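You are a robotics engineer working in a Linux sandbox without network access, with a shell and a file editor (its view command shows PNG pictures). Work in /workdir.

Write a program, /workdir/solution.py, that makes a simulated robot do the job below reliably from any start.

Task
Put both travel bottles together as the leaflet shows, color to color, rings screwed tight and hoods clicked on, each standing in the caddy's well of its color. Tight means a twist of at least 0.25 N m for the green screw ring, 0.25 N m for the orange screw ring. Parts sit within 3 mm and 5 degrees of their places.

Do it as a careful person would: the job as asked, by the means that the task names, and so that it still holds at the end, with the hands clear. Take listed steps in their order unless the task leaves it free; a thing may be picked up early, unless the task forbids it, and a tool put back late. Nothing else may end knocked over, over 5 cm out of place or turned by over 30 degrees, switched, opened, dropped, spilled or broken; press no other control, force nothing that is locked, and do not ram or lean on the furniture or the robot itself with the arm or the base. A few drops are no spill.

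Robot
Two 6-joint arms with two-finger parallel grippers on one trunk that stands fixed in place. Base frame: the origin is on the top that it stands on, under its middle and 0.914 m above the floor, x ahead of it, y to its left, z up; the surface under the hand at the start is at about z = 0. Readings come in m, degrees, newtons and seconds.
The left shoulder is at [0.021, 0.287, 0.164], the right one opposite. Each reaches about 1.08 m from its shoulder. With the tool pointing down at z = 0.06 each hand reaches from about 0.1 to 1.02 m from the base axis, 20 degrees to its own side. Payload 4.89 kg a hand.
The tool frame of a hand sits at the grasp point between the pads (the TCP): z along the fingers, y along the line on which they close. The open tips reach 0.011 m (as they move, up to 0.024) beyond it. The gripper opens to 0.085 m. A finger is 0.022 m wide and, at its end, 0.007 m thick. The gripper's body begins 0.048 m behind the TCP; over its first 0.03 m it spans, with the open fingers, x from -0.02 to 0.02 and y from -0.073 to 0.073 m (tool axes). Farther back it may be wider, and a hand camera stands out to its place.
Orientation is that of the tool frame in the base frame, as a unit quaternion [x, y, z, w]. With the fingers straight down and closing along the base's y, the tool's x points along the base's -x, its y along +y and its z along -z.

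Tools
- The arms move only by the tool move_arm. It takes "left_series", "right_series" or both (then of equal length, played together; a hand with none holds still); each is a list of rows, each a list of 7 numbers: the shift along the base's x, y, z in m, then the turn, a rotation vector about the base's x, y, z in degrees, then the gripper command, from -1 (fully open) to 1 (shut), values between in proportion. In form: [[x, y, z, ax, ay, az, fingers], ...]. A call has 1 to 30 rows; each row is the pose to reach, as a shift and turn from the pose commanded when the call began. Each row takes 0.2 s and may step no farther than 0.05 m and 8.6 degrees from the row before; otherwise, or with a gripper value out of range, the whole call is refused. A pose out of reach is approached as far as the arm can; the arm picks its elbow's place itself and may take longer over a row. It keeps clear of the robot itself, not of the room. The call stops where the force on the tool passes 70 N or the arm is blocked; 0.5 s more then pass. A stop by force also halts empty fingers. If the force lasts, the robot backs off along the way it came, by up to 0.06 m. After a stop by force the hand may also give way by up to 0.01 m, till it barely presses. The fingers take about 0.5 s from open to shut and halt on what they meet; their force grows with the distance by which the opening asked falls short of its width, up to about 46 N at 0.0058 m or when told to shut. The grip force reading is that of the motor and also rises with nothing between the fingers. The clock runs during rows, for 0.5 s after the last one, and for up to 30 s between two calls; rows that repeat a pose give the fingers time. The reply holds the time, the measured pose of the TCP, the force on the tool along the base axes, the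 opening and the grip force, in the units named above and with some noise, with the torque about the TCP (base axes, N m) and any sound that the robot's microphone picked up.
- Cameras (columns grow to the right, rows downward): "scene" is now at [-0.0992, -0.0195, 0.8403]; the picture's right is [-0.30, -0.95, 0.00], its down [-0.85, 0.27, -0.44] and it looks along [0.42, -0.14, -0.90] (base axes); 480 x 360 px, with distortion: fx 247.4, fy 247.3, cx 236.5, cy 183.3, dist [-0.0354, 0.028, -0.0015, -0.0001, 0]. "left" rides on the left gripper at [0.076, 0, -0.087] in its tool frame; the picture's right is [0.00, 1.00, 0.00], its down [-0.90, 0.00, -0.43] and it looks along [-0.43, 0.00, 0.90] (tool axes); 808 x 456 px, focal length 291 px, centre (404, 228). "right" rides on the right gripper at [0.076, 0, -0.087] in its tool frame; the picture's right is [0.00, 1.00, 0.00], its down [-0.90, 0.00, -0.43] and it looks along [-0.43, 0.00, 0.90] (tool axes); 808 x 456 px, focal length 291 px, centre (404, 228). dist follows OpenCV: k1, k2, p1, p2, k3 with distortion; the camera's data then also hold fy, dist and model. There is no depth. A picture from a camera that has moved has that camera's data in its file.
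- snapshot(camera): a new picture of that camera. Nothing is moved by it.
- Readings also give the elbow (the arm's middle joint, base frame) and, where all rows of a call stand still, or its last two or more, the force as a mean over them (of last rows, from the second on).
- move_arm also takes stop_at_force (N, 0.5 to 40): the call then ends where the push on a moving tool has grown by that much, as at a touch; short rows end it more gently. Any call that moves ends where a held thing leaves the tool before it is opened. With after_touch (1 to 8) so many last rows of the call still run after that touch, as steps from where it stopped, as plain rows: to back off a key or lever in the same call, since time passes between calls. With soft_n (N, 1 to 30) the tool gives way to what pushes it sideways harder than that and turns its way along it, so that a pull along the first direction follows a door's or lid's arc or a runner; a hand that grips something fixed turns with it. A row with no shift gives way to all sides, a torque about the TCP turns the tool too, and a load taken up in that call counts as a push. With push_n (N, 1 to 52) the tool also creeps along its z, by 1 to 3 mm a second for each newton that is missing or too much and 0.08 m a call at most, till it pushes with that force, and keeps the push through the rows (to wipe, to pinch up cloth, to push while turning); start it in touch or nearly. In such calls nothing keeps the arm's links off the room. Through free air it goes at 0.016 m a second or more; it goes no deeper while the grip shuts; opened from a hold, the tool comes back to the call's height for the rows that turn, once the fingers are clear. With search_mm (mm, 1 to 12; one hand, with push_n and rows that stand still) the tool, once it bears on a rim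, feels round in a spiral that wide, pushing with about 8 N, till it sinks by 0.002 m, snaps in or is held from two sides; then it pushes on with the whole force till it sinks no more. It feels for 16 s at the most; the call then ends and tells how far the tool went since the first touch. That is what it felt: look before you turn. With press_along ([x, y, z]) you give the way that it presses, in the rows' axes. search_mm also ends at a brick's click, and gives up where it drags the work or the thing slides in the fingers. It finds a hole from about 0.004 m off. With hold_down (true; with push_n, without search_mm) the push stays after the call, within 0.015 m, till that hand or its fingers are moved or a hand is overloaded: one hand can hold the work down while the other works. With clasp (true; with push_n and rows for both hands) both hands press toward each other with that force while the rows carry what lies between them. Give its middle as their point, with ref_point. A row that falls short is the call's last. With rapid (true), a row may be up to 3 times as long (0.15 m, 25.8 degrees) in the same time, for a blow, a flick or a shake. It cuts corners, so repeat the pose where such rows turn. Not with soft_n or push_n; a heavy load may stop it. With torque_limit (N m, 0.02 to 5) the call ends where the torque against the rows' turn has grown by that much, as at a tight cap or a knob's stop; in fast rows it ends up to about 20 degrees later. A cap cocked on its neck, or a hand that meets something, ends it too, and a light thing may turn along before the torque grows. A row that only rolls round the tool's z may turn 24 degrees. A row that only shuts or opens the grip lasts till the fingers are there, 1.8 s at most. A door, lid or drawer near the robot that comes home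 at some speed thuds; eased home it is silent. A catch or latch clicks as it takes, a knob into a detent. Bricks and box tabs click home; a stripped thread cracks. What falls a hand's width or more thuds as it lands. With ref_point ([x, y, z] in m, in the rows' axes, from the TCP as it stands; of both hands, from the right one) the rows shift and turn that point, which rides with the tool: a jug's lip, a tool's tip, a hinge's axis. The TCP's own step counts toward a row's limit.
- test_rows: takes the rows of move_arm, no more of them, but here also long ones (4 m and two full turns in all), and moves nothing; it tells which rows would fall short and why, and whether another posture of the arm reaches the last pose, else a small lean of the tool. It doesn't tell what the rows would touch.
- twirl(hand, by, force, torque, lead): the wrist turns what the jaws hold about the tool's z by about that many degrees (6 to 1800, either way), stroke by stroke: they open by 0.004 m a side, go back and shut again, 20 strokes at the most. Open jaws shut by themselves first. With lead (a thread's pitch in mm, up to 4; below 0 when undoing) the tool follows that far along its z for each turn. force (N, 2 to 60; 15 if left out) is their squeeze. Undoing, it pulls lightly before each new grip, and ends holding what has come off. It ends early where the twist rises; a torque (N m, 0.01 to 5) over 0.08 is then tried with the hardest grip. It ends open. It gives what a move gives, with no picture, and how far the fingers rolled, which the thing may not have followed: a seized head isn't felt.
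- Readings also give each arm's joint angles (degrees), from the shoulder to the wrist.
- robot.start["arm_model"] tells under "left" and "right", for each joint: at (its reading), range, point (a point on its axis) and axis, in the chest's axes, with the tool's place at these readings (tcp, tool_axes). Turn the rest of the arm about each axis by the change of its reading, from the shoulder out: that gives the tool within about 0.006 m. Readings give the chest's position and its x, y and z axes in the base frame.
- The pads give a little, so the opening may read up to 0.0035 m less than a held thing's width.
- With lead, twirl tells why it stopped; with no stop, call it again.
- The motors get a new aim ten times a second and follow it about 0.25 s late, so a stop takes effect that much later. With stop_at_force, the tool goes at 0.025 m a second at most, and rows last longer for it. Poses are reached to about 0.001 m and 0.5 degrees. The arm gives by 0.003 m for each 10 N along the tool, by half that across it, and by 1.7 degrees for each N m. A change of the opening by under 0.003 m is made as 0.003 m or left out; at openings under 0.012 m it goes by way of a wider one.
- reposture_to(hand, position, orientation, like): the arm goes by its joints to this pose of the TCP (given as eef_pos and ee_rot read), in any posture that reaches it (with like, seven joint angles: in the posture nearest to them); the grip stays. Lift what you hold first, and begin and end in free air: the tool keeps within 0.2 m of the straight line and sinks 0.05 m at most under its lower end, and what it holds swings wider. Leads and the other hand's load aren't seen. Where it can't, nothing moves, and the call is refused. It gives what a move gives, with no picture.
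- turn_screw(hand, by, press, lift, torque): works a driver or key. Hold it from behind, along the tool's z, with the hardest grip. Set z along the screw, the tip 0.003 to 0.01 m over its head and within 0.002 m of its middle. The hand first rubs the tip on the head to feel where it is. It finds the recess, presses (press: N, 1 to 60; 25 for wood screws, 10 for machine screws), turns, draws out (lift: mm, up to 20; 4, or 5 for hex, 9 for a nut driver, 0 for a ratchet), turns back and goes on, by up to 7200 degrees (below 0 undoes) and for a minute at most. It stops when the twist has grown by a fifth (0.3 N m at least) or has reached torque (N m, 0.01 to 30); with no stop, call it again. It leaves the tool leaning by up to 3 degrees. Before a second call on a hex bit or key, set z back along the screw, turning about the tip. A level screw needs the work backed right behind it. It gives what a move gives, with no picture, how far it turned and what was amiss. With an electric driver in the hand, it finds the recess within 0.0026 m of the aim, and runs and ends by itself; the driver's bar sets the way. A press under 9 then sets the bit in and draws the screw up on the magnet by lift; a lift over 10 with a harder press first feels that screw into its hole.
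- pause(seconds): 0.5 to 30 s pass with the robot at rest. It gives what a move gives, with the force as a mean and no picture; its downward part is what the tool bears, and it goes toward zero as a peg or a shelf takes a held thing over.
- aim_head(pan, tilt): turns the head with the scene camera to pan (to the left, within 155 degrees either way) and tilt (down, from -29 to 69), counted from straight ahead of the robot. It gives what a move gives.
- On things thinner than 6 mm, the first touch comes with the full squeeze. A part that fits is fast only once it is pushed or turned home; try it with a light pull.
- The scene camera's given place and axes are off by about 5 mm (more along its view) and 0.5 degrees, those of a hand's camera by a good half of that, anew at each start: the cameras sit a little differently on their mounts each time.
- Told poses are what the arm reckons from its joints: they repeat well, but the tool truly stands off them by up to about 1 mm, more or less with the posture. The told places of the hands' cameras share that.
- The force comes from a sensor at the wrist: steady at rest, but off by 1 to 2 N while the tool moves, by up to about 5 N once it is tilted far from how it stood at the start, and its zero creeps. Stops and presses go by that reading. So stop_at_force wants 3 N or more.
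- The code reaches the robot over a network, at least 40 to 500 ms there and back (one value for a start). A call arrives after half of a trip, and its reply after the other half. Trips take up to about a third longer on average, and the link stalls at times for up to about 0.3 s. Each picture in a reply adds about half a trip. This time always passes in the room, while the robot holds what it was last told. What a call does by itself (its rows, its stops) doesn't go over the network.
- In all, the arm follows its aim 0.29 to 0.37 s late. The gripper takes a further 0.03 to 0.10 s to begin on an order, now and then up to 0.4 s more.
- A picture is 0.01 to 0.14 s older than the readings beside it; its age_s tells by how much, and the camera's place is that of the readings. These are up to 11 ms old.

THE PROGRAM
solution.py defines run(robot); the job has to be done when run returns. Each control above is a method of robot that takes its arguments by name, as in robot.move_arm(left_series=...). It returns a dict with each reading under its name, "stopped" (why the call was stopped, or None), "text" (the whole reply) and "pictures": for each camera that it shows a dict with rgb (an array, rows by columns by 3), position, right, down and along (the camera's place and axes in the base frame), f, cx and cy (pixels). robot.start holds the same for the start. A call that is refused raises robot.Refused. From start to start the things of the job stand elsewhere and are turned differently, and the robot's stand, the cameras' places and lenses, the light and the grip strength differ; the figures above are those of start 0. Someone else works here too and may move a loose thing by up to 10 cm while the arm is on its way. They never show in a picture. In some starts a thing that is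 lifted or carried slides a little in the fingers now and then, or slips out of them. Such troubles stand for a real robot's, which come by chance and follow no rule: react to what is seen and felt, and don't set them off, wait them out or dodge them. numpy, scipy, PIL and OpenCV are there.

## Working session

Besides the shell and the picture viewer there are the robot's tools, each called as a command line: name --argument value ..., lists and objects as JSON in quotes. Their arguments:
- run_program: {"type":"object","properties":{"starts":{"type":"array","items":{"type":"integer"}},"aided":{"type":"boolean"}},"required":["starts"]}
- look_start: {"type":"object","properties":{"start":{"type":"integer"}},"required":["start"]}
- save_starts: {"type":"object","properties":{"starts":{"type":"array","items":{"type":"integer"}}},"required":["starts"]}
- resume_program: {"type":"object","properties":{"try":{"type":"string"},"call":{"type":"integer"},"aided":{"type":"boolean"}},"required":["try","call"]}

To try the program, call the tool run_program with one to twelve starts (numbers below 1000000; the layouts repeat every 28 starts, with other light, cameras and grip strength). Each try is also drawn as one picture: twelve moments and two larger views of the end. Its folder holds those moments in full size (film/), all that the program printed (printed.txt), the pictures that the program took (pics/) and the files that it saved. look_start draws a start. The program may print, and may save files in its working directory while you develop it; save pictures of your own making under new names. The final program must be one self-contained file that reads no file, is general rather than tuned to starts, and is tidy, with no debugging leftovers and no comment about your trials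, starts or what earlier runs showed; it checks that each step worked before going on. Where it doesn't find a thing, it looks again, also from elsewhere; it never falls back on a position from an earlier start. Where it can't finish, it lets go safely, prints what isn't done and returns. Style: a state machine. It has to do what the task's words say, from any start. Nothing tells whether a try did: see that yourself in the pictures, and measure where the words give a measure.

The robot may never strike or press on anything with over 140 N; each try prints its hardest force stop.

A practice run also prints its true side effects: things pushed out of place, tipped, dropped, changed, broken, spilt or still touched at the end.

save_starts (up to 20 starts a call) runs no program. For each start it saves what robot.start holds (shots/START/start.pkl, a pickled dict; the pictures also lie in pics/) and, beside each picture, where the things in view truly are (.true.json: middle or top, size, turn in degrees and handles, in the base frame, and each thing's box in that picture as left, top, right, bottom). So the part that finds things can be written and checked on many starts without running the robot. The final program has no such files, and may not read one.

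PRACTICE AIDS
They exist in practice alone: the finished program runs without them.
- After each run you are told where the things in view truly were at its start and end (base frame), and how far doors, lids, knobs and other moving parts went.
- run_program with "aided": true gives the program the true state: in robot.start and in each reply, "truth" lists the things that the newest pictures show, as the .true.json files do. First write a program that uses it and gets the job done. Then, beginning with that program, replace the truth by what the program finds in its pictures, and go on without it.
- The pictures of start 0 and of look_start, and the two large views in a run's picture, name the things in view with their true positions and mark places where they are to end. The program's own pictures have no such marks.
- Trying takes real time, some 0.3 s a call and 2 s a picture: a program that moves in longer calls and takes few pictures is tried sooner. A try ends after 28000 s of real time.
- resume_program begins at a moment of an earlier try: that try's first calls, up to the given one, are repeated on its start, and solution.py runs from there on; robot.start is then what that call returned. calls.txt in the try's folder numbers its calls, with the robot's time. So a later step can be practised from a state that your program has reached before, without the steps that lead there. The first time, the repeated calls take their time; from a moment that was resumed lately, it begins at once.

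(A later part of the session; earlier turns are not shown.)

```bash
cd /workdir && cat dev/src/30_find.py dev/src/32_carve.py; cat dev/tail_log.py; cat dev/build.py
```

```text
# ---------------------------------------------------------------- finding things

PATCH = 96
EDGE_WEIGHT = 0.1


class Silhouette:
    """How a thing at a given pose would show in a picture, drawn on a small square patch."""

    def __init__(self, picture, thing, pose, others):
        shape = thing.shape
        self.picture, self.tone = picture, picture.tones[thing.colour]
        self.usable = False
        middle, self.depth = picture.project(transform(pose, UP * shape.height / 2))
        if self.depth < 0.06 or np.any(middle < -30) or np.any(middle > np.add(picture.size, 30)):
            return
        self.solids = [self.polygon(pose, piece) for piece in shape.pieces]
        self.holes = [self.polygon(pose, [end]) for end in shape.bore or []]
        corners = np.vstack([pixels for _, pixels in self.solids])
        self.zoom = PATCH / (1.4 * np.ptp(corners, axis=0).max())
        self.corner = (corners.min(0) + corners.max(0) - PATCH / self.zoom) / 2
        self.mask = self.paint(self.solids).max(0)
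        self.doubtful = np.zeros_like(self.mask)    # where the colour may show for another reason
        if shape.glass:
            # The band's outside shows well, its inside only dimly.
            level = 1000 * transform(np.linalg.inv(pose), picture.pose[:3, 3])[2]
            low, high = shape.pieces[0]
            ends = [self.polygon(pose, [end]) for end in (low, high)]
            self.holes = [end for end, faces in zip(ends, (level < low[1], level > high[1])) if faces]
            self.doubtful = self.mask & ~self.paint(ends).min(0)
        if self.holes:
            self.mask = self.mask & ~self.paint(self.holes).min(0)
        self.visible = self.cut(picture.robot_depth) > 100 * self.depth
        for other in others:
            spot, depth = picture.project(other.centre)
            near = np.linalg.norm(spot - middle) * min(depth, self.depth) < 0.12 * picture.lens[0, 0]
            if other is not thing and depth > 0.05 and near:
                if depth < self.depth:
                    self.visible &= ~self.cover(other.pose, other.shape.body)
                elif other.colour == thing.colour:
                    self.doubtful |= self.cover(other.pose, other.shape.pieces)
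        self.shown = (self.mask & self.visible).sum()
        self.usable = self.shown > max(0.25 * self.mask.sum(), 25 * self.zoom ** 2)

    def cover(self, pose, profiles):
        return self.paint([self.polygon(pose, profile) for profile in profiles]).max(0)

    def polygon(self, pose, profile):
        points = transform(pose, circles(profile)).reshape(-1, 3)
        pixels = self.picture.project(points)[0]
        corners = hull(pixels)
        return points[corners], pixels[corners]

    def paint(self, polygons):
        layers = np.zeros((len(polygons), PATCH, PATCH), np.uint8)
        for layer, (_, pixels) in zip(layers, polygons):
            draw(layer, (pixels - self.corner) * self.zoom, 1)
        return layers > 0

    def cut(self, image):
        scaling = np.column_stack([np.eye(2) / self.zoom, self.corner])
        return cv2.warpAffine(image, scaling, (PATCH, PATCH), flags=cv2.INTER_LINEAR | cv2.WARP_INVERSE_MAP)

    def overlap(self):
        """How well the colour fills the silhouette and stays within it, from 0 to 1."""
        tone = np.clip(0.02 * self.cut(self.tone) - 0.4, 0, 1) * self.visible
        inside = cv2.distanceTransform(self.mask.astype(np.uint8), cv2.DIST_L2, 3)
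        outside = cv2.distanceTransform((~self.mask).astype(np.uint8), cv2.DIST_L2, 3)
        core = (inside > 0.5 * self.zoom + 0.5) & self.visible
        fringe = (outside > 0.7 * self.zoom + 0.5) & (outside < 12) & ~self.doubtful
        return tone[core].sum() / (core.sum() + tone[fringe].sum() + 1)

    def edges(self, reach):
        """Points of the outline, their outward normals, and how far out the colour's edge is seen."""
        points, pixels, normals = [], [], []
        for sign, polygons in ((1, self.solids), (-1, self.holes)):
            for corners, spots in polygons:
                ring = np.hstack([corners, spots])
                ring = np.vstack([ring, ring[:1]])
                length = np.r_[0, np.linalg.norm(np.diff(ring[:, 3:], axis=0), axis=1).cumsum()]
                marks = np.arange(0, length[-1], 2.0)
                here, after = (np.column_stack([np.interp(marks + ahead, length, column) for column in ring.T])
                               for ahead in (0, 0.05))
                points.append(here[:, :3])
                pixels.append(here[:, 3:])
                normals.append(sign * unit(after[:, 3:] - here[:, 3:])[:, ::-1] * [1, -1])
        points, pixels, normals = map(np.vstack, (points, pixels, normals))

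        def at(layer, offset):
            spots = np.round((pixels - self.corner) * self.zoom + offset * normals).astype(int)
            return layer[tuple(np.clip(spots, 0, PATCH - 1).T[::-1])]

        margin = 2 * self.zoom + 1
        free = at(self.mask, -2) & ~at(self.mask, 2) & at(self.visible, margin) & at(self.visible, -margin)
        points, pixels, normals = points[free], pixels[free], normals[free]
        if not free.any():
            return points, normals, np.zeros(0)

        def across(image, offsets):
            return self.picture.sample(image, pixels[:, None] + offsets[..., None] * normals[:, None])

        span = max(reach * self.picture.lens[0, 0] / self.depth, 2.0)
        steps = np.arange(-span - 1.5, span + 1.6, 0.5)
        tone = across(self.tone, steps) / 100
        coloured = np.clip(4 * tone[:, :-6] + 0.4, 0, 1)
        drop = ndimage.uniform_filter1d(coloured * (tone[:, :-6] - tone[:, 6:]), 3, axis=1)
        best = (drop - 0.25 * np.abs(steps[3:-3]) / span).argmax(1)
        offsets = steps[3:-3][best]
        for _ in range(2):
            colours = across(self.picture.rgb, offsets[:, None] + np.linspace(-2, 2, 9))
            contrast = colours[:, 0] - colours[:, -1]
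            share = np.einsum("nkc,nc->nk", colours - colours[:, -1:], contrast) / ((contrast ** 2).sum(1) + 1)[:, None]
            offsets = offsets + np.clip((share.sum(1) - 4.5) / 2, -0.8, 0.8)
        found = drop[np.arange(len(best)), best] > 0.3
        return points[found], normals[found], offsets[found]


def silhouettes(parts, picture, others, motion):
    views = (Silhouette(picture, part, motion @ part.pose, others) for part in parts)
    return [view for view in views if view.usable]


def agreement(parts, pictures, others, motion=np.eye(4)):
    """How well the better half of the pictures agrees with the moved parts; None if none would show them."""
    scores = []
    for views in filter(None, (silhouettes(parts, picture, others, motion) for picture in pictures)):
        areas = [view.shown / view.zoom ** 2 for view in views]
        scores.append(np.average([view.overlap() for view in views], weights=areas))
    return np.mean(sorted(scores)[-max(2, (len(scores) + 1) // 2):]) if scores else None


def motions(shifts=(), turns=()):
    """Ways in which a pose may be off, each as long as its likely size."""
    return np.array([[*shift, 0, 0, 0] for shift in shifts] + [[0, 0, 0, *turn] for turn in turns])


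SLIDING = motions(0.03 * np.eye(3)[:2])
ROLLING = motions(0.03 * np.eye(3)[:2], [UP])
TUMBLING = motions(0.01 * np.eye(3), 0.3 * np.eye(3))


def freedom_on_counter(pose):
    return SLIDING if abs(pose[2, 2]) > 0.99 else ROLLING


def fit(parts, pictures, others, freedom):
    """The motion, made up of the given ways, that brings the parts' outlines onto their edges."""
    pivot, motion, amounts = parts[0].centre, np.eye(4), np.zeros(len(freedom))
    for reach in (0.008, 0.004, 0.002, 0.001):
        slopes, misses, slack = [], [], []
        for view in (view for picture in pictures for view in silhouettes(parts, picture, others, motion)):
            points, normals, offsets = view.edges(reach)
            speeds = freedom[:, None, :3] + np.cross(freedom[:, None, 3:], points - pivot)
            flow = view.picture.project(points + 1e-3 * speeds)[0] - view.picture.project(points)[0]
            slopes.append(1e3 * (flow * normals).sum(-1).T)
            misses.append(offsets)
            slack.append(np.full(len(offsets), 0.5 + 0.15 * reach * view.picture.lens[0, 0] / view.depth))
        if sum(map(len, misses)) < 8:
            break
        slopes, misses, slack = map(np.concatenate, (slopes, misses, slack))
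        step = np.zeros(len(freedom))
        for leniency in (4, 2, 1, 1, 1):
            weights = EDGE_WEIGHT / (1 + ((misses - slopes @ step) / (leniency * slack)) ** 2) / slack ** 2
            step = np.linalg.solve(slopes.T * weights @ slopes + np.eye(len(freedom)),
                                   slopes.T @ (weights * misses) - amounts)
        amounts += step
        change = amounts @ freedom
        motion = make_pose(pivot + change[:3], change[3:]) @ make_pose(-pivot)
    return motion


def blobs(thing, pictures):
    """Per picture, the middles of patches of the thing's colour and about its size."""
    for picture in pictures:
        mask = ((picture.tones[thing.colour] > 55) & (picture.robot_depth > 0)).astype(np.uint8)
        if thing.colour == "grey":
            mask = cv2.morphologyEx(mask, cv2.MORPH_OPEN, np.ones((5, 5), np.uint8))
        _, _, stats, middles = cv2.connectedComponentsWithStats(mask)
        scale = picture.project(picture.cast(middles, 0.03))[1] / picture.lens[0, 0]
        share = stats[:, cv2.CC_STAT_AREA] * scale ** 2 / (np.pi * thing.shape.radius ** 2)
        yield picture, middles[(share > 0.1) & (share < 4.5) & (stats[:, cv2.CC_STAT_AREA] > 30)]


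WORK_AREA = np.array([[-0.12, -0.78], [0.72, 0.78]])


def well_places(well, pictures, others):
    """The few free places at which the pictures show most of a well's rim."""
    grid = np.mgrid[WORK_AREA[0, 0]:WORK_AREA[1, 0]:0.008, WORK_AREA[0, 1]:WORK_AREA[1, 1]:0.008]
    places = np.column_stack([*grid.reshape(2, -1), np.zeros(grid[0].size)])
    votes = np.zeros(len(places))
    for picture in pictures:
        tone = np.maximum(picture.tones[well.colour], 0)
        rim, around = (picture.sample(tone, picture.project(places[:, None] + ring[::4])[0]).mean(1)
                       for ring in circles([(35, 36), (52, 0)]))
        votes += np.maximum(rim - 0.5 * around, 0) ** 2
    for other in others:
        votes[other.distance(places) < 0.02] = 0
    votes[votes < ndimage.maximum_filter(votes.reshape(grid[0].shape), 7).ravel()] = 0
    return places[np.argsort(-votes)[:4]]


def guesses(thing, tilt, pictures, others):
    """Rough poses of a thing in one of its rests, wherever several pictures show its colour."""
    shape, standing = thing.shape, tilt in (0, 180)
    middle = transform(resting(shape, (0, 0), tilt), UP * np.mean(sum(shape.pieces, []), axis=0)[1] / 1000)
    places = [picture.cast(middles, middle[2]) for picture, middles in blobs(thing, pictures)]
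    if shape.glass and standing:
        # Only the near side of the band shows.
        places = [spots + 0.02 * unit((spots - picture.pose[:3, 3]) * [1, 1, 0])
                  for spots, picture in zip(places, pictures)]
    places = np.vstack(places)
    places = places[np.all((places[:, :2] > WORK_AREA[0]) & (places[:, :2] < WORK_AREA[1]), axis=1)]
    for other in others:
        # The caddy's plate round the wells is as pale as a teat.
        places = places[other.distance(places) > (0.02 if (shape, other.shape) == (TEAT, WELL) else 0.004)]
    while len(places):
        close = np.linalg.norm(places[:, None] - places, axis=2) < 0.012
        group = close[close.sum(1).argmax()]
        if group.sum() < min(2, len(pictures) / 4):
            return
        for heading in [0] if standing else range(0, 360, 30):
            yield resting(shape, places[group].mean(0) - transform(spun(heading), middle), tilt, heading)
        places = places[~group]


def search(thing, pictures, others, hunches=None):
    """How well the best pose for a thing is borne out, and that pose.

    The thing is sought at rest on the counter. With hunches, it may also lean or lie near one of them.
    """
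    def rated(pose):
        score = agreement([Thing(thing.shape, thing.colour, pose)], pictures, others) or 0
        if thing.shape.glass:
            score = 0.55 * score + 0.75 * (agreement([Thing(thing.shape.glass, "grey", pose)], pictures, others) or 0)
        return score, pose

    def refined(pose, freedom):
        return rated(fit([Thing(thing.shape, thing.colour, pose)], pictures, others, freedom) @ pose)

    def best(rated_poses, count):
        return sorted(rated_poses, key=lambda pair: -pair[0])[:count]

    found = [(0.0, None)]
    for tilt in thing.shape.rests:
        for score, pose in best(map(rated, guesses(thing, tilt, pictures, others)), 4):
            if score > 0.2:
                score, pose = refined(pose, freedom_on_counter(pose))
                found.append((score - 0.02 * (tilt != 0), pose))
        if best(found, 1)[0][0] > 0.9 and 180 not in thing.shape.rests:
            break
    if hunches is not None and best(found, 1)[0][0] < 0.8:
        for pose in hunches + [pose for score, pose in best(found, 4) if score > 0.35]:
            score, pose = refined(refined(pose, TUMBLING)[1], TUMBLING)
            found.append((score - 0.08, pose))
    return best(found, 1)[0]


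def lines_of_sight(picture, bare, things):
    """For each pixel, the depth up to which the way is seen to be free."""
    sight = 9.0 * cv2.warpPerspective(bare, picture.plane(0.0, GRAIN), picture.size).astype(np.float32)
    pixels = np.dstack(np.meshgrid(*map(np.arange, picture.size)))
    sight[picture.cast(pixels)[..., 0] < GRID_ORIGIN[0]] = 0
    for thing in things:
        view = Silhouette(picture, thing, thing.pose, things)
        if view.usable and view.overlap() > 0.65:
            wider = 1000 * thing.shape.radius + 7
            _, pixels = view.polygon(thing.pose, [(wider, -3), (wider, 1000 * thing.shape.height + 3)])
            patch = np.zeros_like(sight)
            draw(patch, pixels, view.depth + thing.shape.radius)
            sight = np.maximum(sight, patch)
    sight[picture.robot_depth == 0] = 0
    return sight


class Carving:
    """Which cells up to CEILING the pictures look through, to the counter or to a known thing."""

    def __init__(self):
        self.free, self.well_free, self.in_view = np.zeros((3, *GRID_SIZE), np.int16)
        self.counter = np.zeros(GRID_SIZE[:2], np.uint8)

    def add(self, pictures, bare_cells, things):
        seen = np.argwhere(np.max(bare_cells, axis=0))[::7, ::-1] * GRAIN / CELL
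        draw(self.counter, seen[hull(seen)], 1)
        for picture, bare in zip(pictures, bare_cells):
            sight = lines_of_sight(picture, bare, things)
            for layer in range(int(CEILING / CELL)):
                height = layer * CELL
                depths = np.abs(picture.depths(height, CELL))
                through = np.uint8(picture.flatten(sight, height, CELL) > depths)
                self.free[..., layer] += through
                self.well_free[..., layer] += cv2.erode(through, None) if height > 0.08 else through
                self.in_view[..., layer] += picture.flatten(picture.robot_depth, height, CELL) > 250

    def solid(self, things):
        """The cells that something other than the robot and the things may fill."""
        glimpsed = self.free > 0.04 * self.in_view
        # Open frames let some sight through, and low down free space is seen from most sides.
        hidden = ~glimpsed | ((self.free <= 0.25 * self.in_view) & (CELL * np.arange(GRID_SIZE[2]) < 0.08))
        cells = np.nonzero((hidden | (self.well_free == 0)) & (self.in_view >= 2))
        points = GRID_ORIGIN + CELL * np.column_stack(cells)
        explained = points[:, 0] < 0.12
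        for hand in HANDS:
            explained |= np.linalg.norm((points - SHOULDER * MIRROR[hand])[:, :2], axis=1) < 0.09
        for thing in things:
            explained |= thing.distance(points) < 0.008
            if thing.shape is WELL:
                # The work needs the room round the wells, so there a glimpse has to do.
                explained |= glimpsed[cells] & (np.linalg.norm((points - thing.centre)[:, :2], axis=1) < 0.07)
        doubtful = np.zeros(GRID_SIZE, bool)
        doubtful[cells] = ~explained
        solid = ndimage.binary_opening(doubtful & hidden, np.ones((2, 2, 2)))

        # Whatever is there stands on the counter and overhangs its foot only so far.
        feet = solid[..., 1] & solid[..., 4] & ndimage.binary_erosion(self.counter, iterations=5)
        overhang = 0.015 + 0.35 * CELL * np.arange(GRID_SIZE[2])
        solid &= ndimage.distance_transform_edt(~feet, CELL)[..., None] < overhang
        lumps = ndimage.label(solid)[0]
        solid &= np.isin(lumps, lumps[..., :5])
        # The edge of a thin sheet slips between the cells, so the lumps grow where there is doubt.
        return ndimage.binary_dilation(solid, np.ones((3, 3, 3)), 3, doubtful)




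# ================= dev logging
import pickle,time,traceback,os
_L=open('log.txt','w'); _S=dict(state='',n=0,calls=0,job=None,truth=None)
def _log(*a): print(*a,file=_L,flush=True)
_f=lambda v,k=1000,d=1: ' '.join('%.*f'%(d,k*x) for x in v)
class _Spy:
    def __init__(s,r): s.r=r; s.start=r.start; s.Refused=r.Refused
    def move_arm(s,**k):
        if time.time()-_S['t0']>3500 or _S['calls']>1000: raise RuntimeError('dev budget')
        _S['calls']+=1; R=s.r.move_arm(**k); h='left' if 'left_series' in k else 'right'; rows=k[h+'_series']
        extra=[l for l in R['text'].splitlines() if any(w in l for w in('heard','stopped','reach','slid','fell','left the'))]
        extra=[l[:170] for l in extra]
        _log('   #%d t%.0f %s n%d [%s] %s -> %s F %s Tz %.2f w %.1f g %.0f q6 %.0f'%(_S['calls'],R['clock'],h[0],len(rows),_f(rows[-1][:3]),{a:b for a,b in k.items() if 'series' not in a} or '',_f(R[h+'_eef_pos']),_f(R[h+'_ft_force'],1),R[h+'_ft_torque'][2],1000*R[h+'_grip_width'],R[h+'_gripper_force'],R[h+'_joint angles'][-1]),*extra)
        return R
    def snapshot(s,**k):
        if time.time()-_S['t0']>3500 or _S['calls']>1000: raise RuntimeError('dev budget')
        _S['calls']+=1; R=s.r.snapshot(**k); _S['truth']=R.get('truth'); return R
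_picture=Scene.picture
def _spicture(self,hand):
    p=_picture(self,hand); _S['n']+=1
    pickle.dump(dict(hand=hand,state=_S['state'],pic=dict(rgb=p.rgb,f=p.lens[0,0],cx=p.lens[0,2]+.5,cy=p.lens[1,2]+.5,position=p.told[:3,3],right=p.told[:3,0],down=p.told[:3,1],along=p.told[:3,2]),truth=_S['truth'],
        reading={k:v for k,v in self.body.reading.items() if k not in('pictures','truth','arm_model')},cams={h:(c.mount,c.gain) for h,c in self.cameras.items()},
        poses=[t.pose for t in self.things],held=self.things.index(self.held) if self.held else None,stacks={c:[self.things.index(t) for t in st] for c,st in self.stacks.items()}),open('p%03d.pkl'%_S['n'],'wb'))
    if _S['state'] not in('survey','search'): _log('   pic',_S['n'],'#%d'%_S['calls'])
    return p
Scene.picture=_spicture
def _true(th):
    key={'well':'caddy','bottle':th.colour+' travel','ring':th.colour+' screw','hood':th.colour+' bottle hood','vent':'vent','teat':'teat'}[th.shape.name]
    c=[t for t in _S['truth'] or [] if key in t['name'] and 'centre' in t]
    if not c or th.pose is None: return ''
    t=min(c,key=lambda t:np.linalg.norm(t['centre']-th.centre)); x=np.array(t['centre'])
    if th.shape is WELL: a=np.radians(t['yaw']); x=x+(0.05 if th.colour=='orange' else -0.05)*np.array([np.cos(a),np.sin(a),0])
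    return 'ERR %s tilt %s yaw %s'%(_f(th.centre-x),t.get('tilt'),t.get('yaw'))
_match=Scene.match
def _smatch(self,parts,pictures,freedom,**o):
    m,sc=_match(self,parts,pictures,freedom,**o)
    if len(pictures)<2:
        th=parts[-1]; new=Thing(th.shape,th.colour,m@th.pose)
        _log('   fit','+'.join(p.shape.name for p in parts[:-1]),th,'dof',len(freedom),'score %.2f'%(-1 if sc is None else sc),'moved',_f(new.centre-th.centre),'foot',_f((new.pose-th.pose)[:3,3]),'tilt %.1f'%new.tilt,_true(new))
    return m,sc
Scene.match=_smatch
_sits=Scene.sits
def _ssits(self,thing,base,pictures):
    r=_sits(self,thing,base,pictures); x=''
    if thing.shape is TEAT:
        disc=transform(base.pose,circles([(17,59.7)])); x='blue %.2f score %.2f '%(max(np.mean(p.sample(p.tones['blue'],p.project(disc)[0])>50) for p in pictures),agreement([thing],pictures,self.known()) or 0)+_true(thing)
    _log('   sits',thing,r,x); return r
Scene.sits=_ssits
_search=search
def search(thing,pictures,others,hunches=None):
    r=_search(thing,pictures,others,hunches)
    if _S['state']!='survey' or r[0]<0.8: _log('   search',thing,'H' if hunches is not None else '','%.2f'%r[0],'' if r[1] is None else _f(Thing(thing.shape,'',r[1]).centre)+' tilt %.0f'%Thing(thing.shape,'',r[1]).tilt)
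    return r
def _wrap(name):
    f=getattr(Job,name)
    def g(self):
        _S['state']=name; _log(name.upper(),'#%d'%_S['calls'],'real %.0f'%(time.time()-_S['t0']))
        if name=='choose':
            sc=self.scene; ix=sc.things.index
            pickle.dump(dict(cams={h:(c.mount,c.gain) for h,c in sc.cameras.items()},poses=[t.pose for t in sc.things],stacks={c:[ix(t) for t in st] for c,st in sc.stacks.items()},fastened=[ix(t) for t in self.fastened],held=sc.held and ix(sc.held),hand=self.hand,asked=self.body.asked,
                distance=sc.distance.astype(np.float16),reading={k:v for k,v in self.body.reading.items() if k not in('pictures','truth','arm_model')}),open('s%03d.pkl'%_S['calls'],'wb'))
        if name=='approach':
            t=self.transfer; _log('  ',t.thing,_f(t.thing.centre),'tilt %.0f'%t.thing.tilt,t.hand,'lean %.0f'%degrees_between(-t.pick.pose[:3,2],t.thing.pose[:3,2]),'tries',t.tries,'flipped'*t.grip.flipped,'park',t.park[0],'cost %.1f'%t.cost)
        try: return f(self)
        except Trouble as e: _log('TROUBLE',e); raise
    setattr(Job,name,g)
for _n in 'survey search choose approach grasp carry seat verify screw press recover finish set_down inspect'.split():
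    if hasattr(Job,_n): _wrap(_n)
def run(robot):
    _S['t0']=time.time(); job=Job(_Spy(robot)); state=job.survey
    if robot.start['clock']>1:
        d=pickle.load(open(open('/workdir/tmp/resume.txt').read().strip(),'rb')); sc=job.scene
        for h,(m,g) in d['cams'].items(): sc.cameras[h].mount,sc.cameras[h].gain=m,g
        for t,p in zip(sc.things,d['poses']): t.pose=p
        sc.stacks={c:[sc.things[i] for i in st] for c,st in d['stacks'].items()}; job.fastened={sc.things[i] for i in d['fastened']}
        sc.distance=d['distance'].astype(np.float32); job.hand=d['hand']; job.surveyed=True; job.body.asked=d['asked']; state=job.choose
        if 'left_eef_pos' not in robot.start: job.body.reading=d['reading']
    try: job.run(state)
    except Exception: traceback.print_exc(); traceback.print_exc(file=_L)
import glob,sys
src=''.join(open(f).read() for f in sorted(glob.glob('/workdir/dev/src/[0-9]*.py')))
open('/workdir/dev/main.py','w').write(src)
tail=''.join(open(f).read() for f in sys.argv[1:])
open('/workdir/solution.py','w').write(src+tail)
```

```bash
cd /workdir && ls; ls runs 2>/dev/null | tail -5; cat dev/view.py | head -40; cat dev/st.py
```

```text
dev
pics
runs
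shots
solution.py
start0
tmp
025_start2
025_start20
025_start22
025_start23
025_start27
import sys; sys.path.insert(0,'/workdir/dev')
from off import *
def loadp(run,n):
    d=pickle.load(open((glob.glob('/workdir/runs/%s/p%03d.pkl'%(run,n))+glob.glob('/workdir/runs/%s*/p%03d.pkl'%(run,n)))[0],'rb'))
    cam=Camera(*d['cams'][d['hand']]); p=Picture(d['hand'],d['pic'],Body(Fake(d['reading'])),cam).develop(); p.truth=d['truth']; p.d=d
    sc=Scene.__new__(Scene); sc.things=things()
    for t,q in zip(sc.things,d['poses']): t.pose=q
    sc.held=None if d['held'] is None else sc.things[d['held']]
    sc.stacks={c:[sc.things[i] for i in st] for c,st in d['stacks'].items()}
    return p,sc
def drawn(p,sc,lines=True):
    im=np.clip(p.rgb*p.camera.gain*1.15,0,255).astype(np.uint8).copy()
    for th in sc.known() if lines else []:
        v=Silhouette(p,th,th.pose,[])
        if hasattr(v,'mask'):
            for _,px in v.solids+v.holes: cv2.polylines(im,[(px*16).astype(np.int32)],True,(255,0,255),1,cv2.LINE_AA,4)
    cv2.putText(im,p.d['state'],(40,18),0,0.6,(255,255,0),2)
    return im
if __name__=='__main__':
    ims=[]
    for a in sys.argv[2:]:
        p,sc=loadp(sys.argv[1],abs(int(a))); ims.append(drawn(p,sc,int(a)>0))
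    mont(ims,min(2,len(ims)),1 if len(ims)<7 else 0.8)
"""A saved state as a Job."""
from surv import *
def state(f):
    d=pickle.load(open(f,'rb')); r=dict(d['reading']); job=Job(Fake(r)); sc=job.scene
    for h,(m,g) in d['cams'].items(): sc.cameras[h].mount,sc.cameras[h].gain=m,g
    for t,p in zip(sc.things,d['poses']): t.pose=p
    sc.stacks={c:[sc.things[i] for i in st] for c,st in d['stacks'].items()}; job.fastened={sc.things[i] for i in d['fastened']}
    sc.distance=d['distance'].astype(np.float32); job.hand=d['hand']; job.surveyed=True; job.body.asked=d['asked']
    return job
def pictures(run,first,last):
    pics=[]; cams=loadp(run,last)[0].d['cams']; cams={h:Camera(*cams[h]) for h in HANDS}
    for n in range(first,last+1):
        d=pickle.load(open('/workdir/runs/%s/p%03d.pkl'%(run,n),'rb'))
        p=Picture(d['hand'],d['pic'],Body(Fake(d['reading'])),cams[d['hand']]).develop(); p.truth=d['truth']; p.reading=d['reading']; p.state=d['state']; pics.append(p)
    T=list({(t['name'],round(t['centre'][0]*25),round(t['centre'][1]*25)):t for p in pics for t in p.truth or [] if 'centre' in t and 'size' in t}.values())
    return pics,cams,T
```

```bash
cd /workdir && grep -v '^   #' runs/025_start19/log.txt | cut -c1-170 | head -150
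```

```text
SURVEY #0 real 0
CHOOSE #51 real 141
APPROACH #51 real 142
   green bottle 261.4 -98.0 52.5 tilt 0 left lean 0 tries 2  park -18.0 cost 0.5
   pic 25 #53
   fit  green bottle dof 2 score 0.55 moved 1.4 -0.4 0.0 foot 1.4 -0.4 0.0 tilt 0.0 ERR 1.8 0.6 -0.5 tilt 0 yaw -116.0
GRASP #53 real 155
   pic 26 #56
   fit  green bottle dof 2 score 0.75 moved -0.1 -0.3 0.0 foot -0.1 -0.3 0.0 tilt 0.0 ERR 1.7 0.2 -0.5 tilt 0 yaw -116.0
   pic 27 #60
   fit  green bottle dof 3 score 0.78 moved 0.5 -0.3 -0.5 foot 0.5 -0.3 -0.5 tilt 0.2 ERR 1.6 0.0 -0.9 tilt 0 yaw -116.0
   fit  green bottle dof 2 score 0.78 moved 0.4 -0.2 -0.0 foot 0.4 -0.2 -0.0 tilt 0.2 ERR 1.5 0.2 -0.4 tilt 0 yaw -116.0
CARRY #60 real 169
SEAT #61 real 172
   pic 28 #62
   fit  green bottle dof 3 score 0.61 moved 0.0 -0.2 -0.4 foot 0.0 -0.2 -0.4 tilt 0.2 ERR 1.3 1.0 -0.6 tilt 0 yaw -95.0
   fit  green bottle dof 2 score 0.61 moved -0.1 -0.1 0.0 foot -0.1 -0.1 0.0 tilt 0.2 ERR 1.2 1.1 -0.2 tilt 0 yaw -95.0
   fit  green well dof 2 score 0.91 moved 1.3 -0.4 0.0 foot 1.3 -0.4 0.0 tilt 0.0 ERR 0.8 0.8 0.0 tilt 0 yaw 46.0
VERIFY #67 real 186
   pic 29 #68
   fit  green well dof 2 score 0.91 moved -0.8 0.5 0.0 foot -0.8 0.5 0.0 tilt 0.0 ERR -0.0 1.3 0.0 tilt 0 yaw 46.0
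   fit  green bottle dof 2 score 0.98 moved 0.5 -0.1 0.0 foot 0.5 -0.1 0.0 tilt 0.0 ERR 0.8 1.2 -0.5 tilt 0 yaw -96.0
   sits green bottle True 
CHOOSE #68 real 187
APPROACH #68 real 190
   orange bottle 281.2 235.5 52.5 tilt 0 left lean 0 tries 2  park -18.0 cost 0.7
   pic 30 #70
   fit  orange bottle dof 2 score 0.57 moved 0.9 -0.2 0.0 foot 0.9 -0.2 0.0 tilt 0.0 ERR 1.0 1.3 -0.5 tilt 0 yaw 122.0
GRASP #70 real 193
   pic 31 #73
   fit  orange bottle dof 2 score 0.85 moved -0.3 -0.4 0.0 foot -0.3 -0.4 0.0 tilt 0.0 ERR 0.7 0.9 -0.5 tilt 0 yaw 122.0
   pic 32 #77
   fit  orange bottle dof 3 score 0.85 moved 0.2 0.9 -0.0 foot 0.2 0.9 -0.0 tilt 0.2 ERR 1.1 0.7 0.3 tilt 0 yaw 122.0
   fit  orange bottle dof 2 score 0.85 moved 0.2 0.9 0.0 foot 0.2 0.9 0.0 tilt 0.2 ERR 1.1 0.7 0.3 tilt 0 yaw 122.0
CARRY #77 real 204
SEAT #78 real 207
   pic 33 #79
   fit  orange bottle dof 3 score 0.79 moved -0.4 0.6 0.6 foot -0.4 0.6 0.6 tilt 0.3 ERR 1.2 1.0 0.4 tilt 0 yaw 112.0
   fit  orange bottle dof 2 score 0.79 moved -0.1 0.5 -0.0 foot -0.1 0.5 -0.0 tilt 0.3 ERR 1.4 1.0 -0.2 tilt 0 yaw 112.0
   fit  orange well dof 2 score 0.86 moved 1.2 -0.1 0.0 foot 1.2 -0.1 0.0 tilt 0.0 ERR 0.8 0.9 0.0 tilt 0 yaw 46.0
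VERIFY #84 real 220
   pic 34 #85
   fit  orange well dof 2 score 0.87 moved 0.2 -0.2 0.0 foot 0.2 -0.2 0.0 tilt 0.0 ERR 1.0 0.6 0.0 tilt 0 yaw 46.0
   fit  orange bottle dof 2 score 0.86 moved -0.8 0.5 0.0 foot -0.8 0.5 0.0 tilt 0.0 ERR 1.0 1.1 -0.5 tilt 0 yaw 112.0
   sits orange bottle True 
CHOOSE #85 real 220
APPROACH #85 real 221
   blue vent 120.0 -279.5 36.5 tilt 0 right lean 30 tries 2  park -18.0 cost 2.2
   pic 35 #89
   fit  blue vent dof 2 score 0.93 moved -1.1 -1.2 0.0 foot -1.1 -1.2 0.0 tilt 0.0 ERR -1.1 0.3 0.5 tilt 0 yaw 33.0
GRASP #89 real 232
   pic 36 #92
   fit  blue vent dof 2 score 0.91 moved 0.3 0.8 0.0 foot 0.3 0.8 0.0 tilt 0.0 ERR -0.8 1.1 0.5 tilt 0 yaw 33.0
   pic 37 #96
   fit  blue vent dof 3 score 0.88 moved -0.3 1.3 1.0 foot -0.3 1.3 1.0 tilt 0.0 ERR -0.9 2.2 0.5 tilt 1 yaw 33.0
   fit  blue vent dof 2 score 0.89 moved -0.5 0.1 0.0 foot -0.5 0.1 0.0 tilt 0.0 ERR -1.2 1.0 -0.5 tilt 1 yaw 33.0
CARRY #96 real 245
SEAT #97 real 250
   pic 38 #98
   fit  blue vent dof 3 score 0.74 moved -0.0 0.4 0.7 foot -0.0 0.4 0.7 tilt 0.0 ERR -1.0 1.6 0.8 tilt 1 yaw 33.0
   fit  blue vent dof 2 score 0.75 moved -0.3 -0.5 0.0 foot -0.3 -0.5 0.0 tilt 0.0 ERR -1.2 0.7 0.1 tilt 1 yaw 33.0
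   fit well green bottle dof 2 score 0.80 moved -1.7 -0.3 0.0 foot -1.7 -0.3 0.0 tilt 0.0 ERR -1.5 1.0 -0.5 tilt 0 yaw -96.0
VERIFY #103 real 266
   pic 39 #104
   fit well green bottle dof 2 score 0.82 moved -0.2 0.1 0.0 foot -0.2 0.1 0.0 tilt 0.0 ERR -1.7 1.1 -0.5 tilt 0 yaw -96.0
   fit  blue vent dof 2 score 0.88 moved 0.1 0.2 0.0 foot 0.1 0.2 0.0 tilt 0.0 ERR -1.6 1.3 0.5 tilt 0 yaw 33.0
   sits blue vent True 
CHOOSE #104 real 267
APPROACH #104 real 268
   blue vent 452.4 -209.5 15.8 tilt 79 right lean 75 tries 2  park -18.0 cost 7.6
   pic 40 #107
   fit  blue vent dof 3 score 0.93 moved -1.0 -0.5 0.0 foot -0.9 -0.5 0.0 tilt 79.0 ERR -1.6 1.0 -0.2 tilt 79 yaw 11.0
GRASP #107 real 273
   pic 41 #110
   fit  blue vent dof 3 score 0.94 moved 0.4 -0.1 0.0 foot 0.4 -0.1 -0.0 tilt 79.0 ERR -1.2 0.9 -0.2 tilt 79 yaw 11.0
   pic 42 #114
   fit  blue vent dof 3 score 0.88 moved -0.4 -0.1 0.9 foot -0.4 -0.1 0.9 tilt 79.0 ERR -0.8 1.1 0.5 tilt 79 yaw 11.0
   fit  blue vent dof 2 score 0.89 moved -0.3 -0.4 -0.0 foot -0.3 -0.4 -0.0 tilt 79.0 ERR -0.7 0.7 -0.5 tilt 79 yaw 11.0
CARRY #114 real 284
SEAT #118 real 300
   pic 43 #119
   fit  blue vent dof 3 score 0.77 moved -0.4 -0.8 -0.5 foot -0.4 -0.8 -0.5 tilt 0.2 ERR -0.3 -0.3 0.2 tilt 0 yaw -151.0
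   fit  blue vent dof 2 score 0.78 moved -0.7 -0.0 0.0 foot -0.7 -0.0 0.0 tilt 0.2 ERR -0.6 0.5 0.7 tilt 0 yaw -151.0
   fit well orange bottle dof 2 score -1.00 moved 0.0 0.0 0.0 foot 0.0 0.0 0.0 tilt 0.0 ERR 1.8 0.6 -0.5 tilt 0 yaw 112.0
TROUBLE the orange well is not where it was
RECOVER #119 real 301
CHOOSE #119 real 301
SEARCH #119 real 301
   sits blue vent True 
CHOOSE #133 real 338
CARRY #133 real 338
SEAT #135 real 350
   pic 50 #136
   fit  blue vent dof 3 score 0.64 moved -1.0 1.7 -0.2 foot -1.0 1.7 -0.2 tilt 0.2 ERR -1.4 1.3 0.2 tilt 0 yaw 29.0
   fit  blue vent dof 2 score 0.64 moved -0.9 1.5 -0.0 foot -0.9 1.5 -0.0 tilt 0.2 ERR -1.4 1.1 0.4 tilt 0 yaw 29.0
   fit well orange bottle dof 2 score -1.00 moved 0.0 0.0 0.0 foot 0.0 0.0 0.0 tilt 0.0 ERR 0.4 1.0 -0.5 tilt 0 yaw 112.0
TROUBLE the orange well is not where it was
RECOVER #136 real 351
CHOOSE #136 real 351
SEARCH #136 real 351
   sits blue vent True 
CHOOSE #150 real 393
CARRY #150 real 393
SEAT #153 real 406
   pic 57 #154
   fit  blue vent dof 3 score 0.77 moved -0.4 0.4 -0.2 foot -0.4 0.4 -0.2 tilt 0.4 ERR 0.2 -0.1 -0.2 tilt 0 yaw -141.0
   fit  blue vent dof 2 score 0.77 moved -0.6 0.7 0.0 foot -0.6 0.7 0.0 tilt 0.4 ERR 0.0 0.2 0.0 tilt 0 yaw -141.0
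   fit well orange bottle dof 2 score -1.00 moved 0.0 0.0 0.0 foot 0.0 0.0 0.0 tilt 0.0 ERR 0.6 1.0 -0.5 tilt 0 yaw 112.0
TROUBLE the orange well is not where it was
RECOVER #154 real 407
CHOOSE #154 real 407
SEARCH #154 real 407
   sits blue vent True 
CHOOSE #168 real 441
CARRY #168 real 441
SEAT #171 real 460
   pic 64 #172
   fit  blue vent dof 3 score 0.76 moved -0.6 1.1 -0.5 foot -0.6 1.1 -0.5 tilt 0.3 ERR -2.0 1.2 -0.6 tilt 1 yaw 99.0
   fit  blue vent dof 2 score 0.77 moved 0.6 1.0 0.0 foot 0.6 1.0 0.0 tilt 0.3 ERR -0.8 1.2 -0.1 tilt 1 yaw 99.0
   fit well orange bottle dof 2 score -1.00 moved 0.0 0.0 0.0 foot 0.0 0.0 0.0 tilt 0.0 ERR 0.3 1.4 -0.5 tilt 0 yaw 112.0
TROUBLE the orange well is not where it was
RECOVER #172 real 461
CHOOSE #172 real 461
SEARCH #172 real 461
   sits blue vent True 
CHOOSE #187 real 506
CARRY #187 real 506
SEAT #190 real 519
   pic 71 #191
   fit  blue vent dof 3 score 0.66 moved -1.7 1.3 -0.3 foot -1.7 1.3 -0.3 tilt 0.1 ERR -1.5 1.2 -0.4 tilt 0 yaw 19.0
   fit  blue vent dof 2 score 0.66 moved -1.6 0.9 -0.0 foot -1.6 0.9 -0.0 tilt 0.1 ERR -1.4 0.9 -0.0 tilt 0 yaw 19.0
   fit well orange bottle dof 2 score -1.00 moved 0.0 0.0 0.0 foot 0.0 0.0 0.0 tilt 0.0 ERR 0.3 1.1 -0.5 tilt 0 yaw 112.0
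TROUBLE the orange well is not where it was
RECOVER #191 real 520
CHOOSE #191 real 520
SEARCH #191 real 520
   sits blue vent True 
CHOOSE #206 real 560
CARRY #206 real 560
SEAT #209 real 572
   pic 78 #210
   fit  blue vent dof 3 score 0.70 moved -0.4 0.4 -0.0 foot -0.4 0.4 -0.0 tilt 0.3 ERR -0.9 -0.1 -0.6 tilt 1 yaw 179.0
   fit  blue vent dof 2 score 0.69 moved -0.4 0.4 0.0 foot -0.4 0.4 0.0 tilt 0.3 ERR -0.9 -0.1 -0.5 tilt 1 yaw 179.0
   fit well orange bottle dof 2 score -1.00 moved 0.0 0.0 0.0 foot 0.0 0.0 0.0 tilt 0.0 ERR 0.6 0.9 -0.5 tilt 0 yaw 112.0
TROUBLE the orange well is not where it was
RECOVER #210 real 573
CHOOSE #210 real 573
SEARCH #210 real 573
   sits blue vent True 
CHOOSE #225 real 614
```

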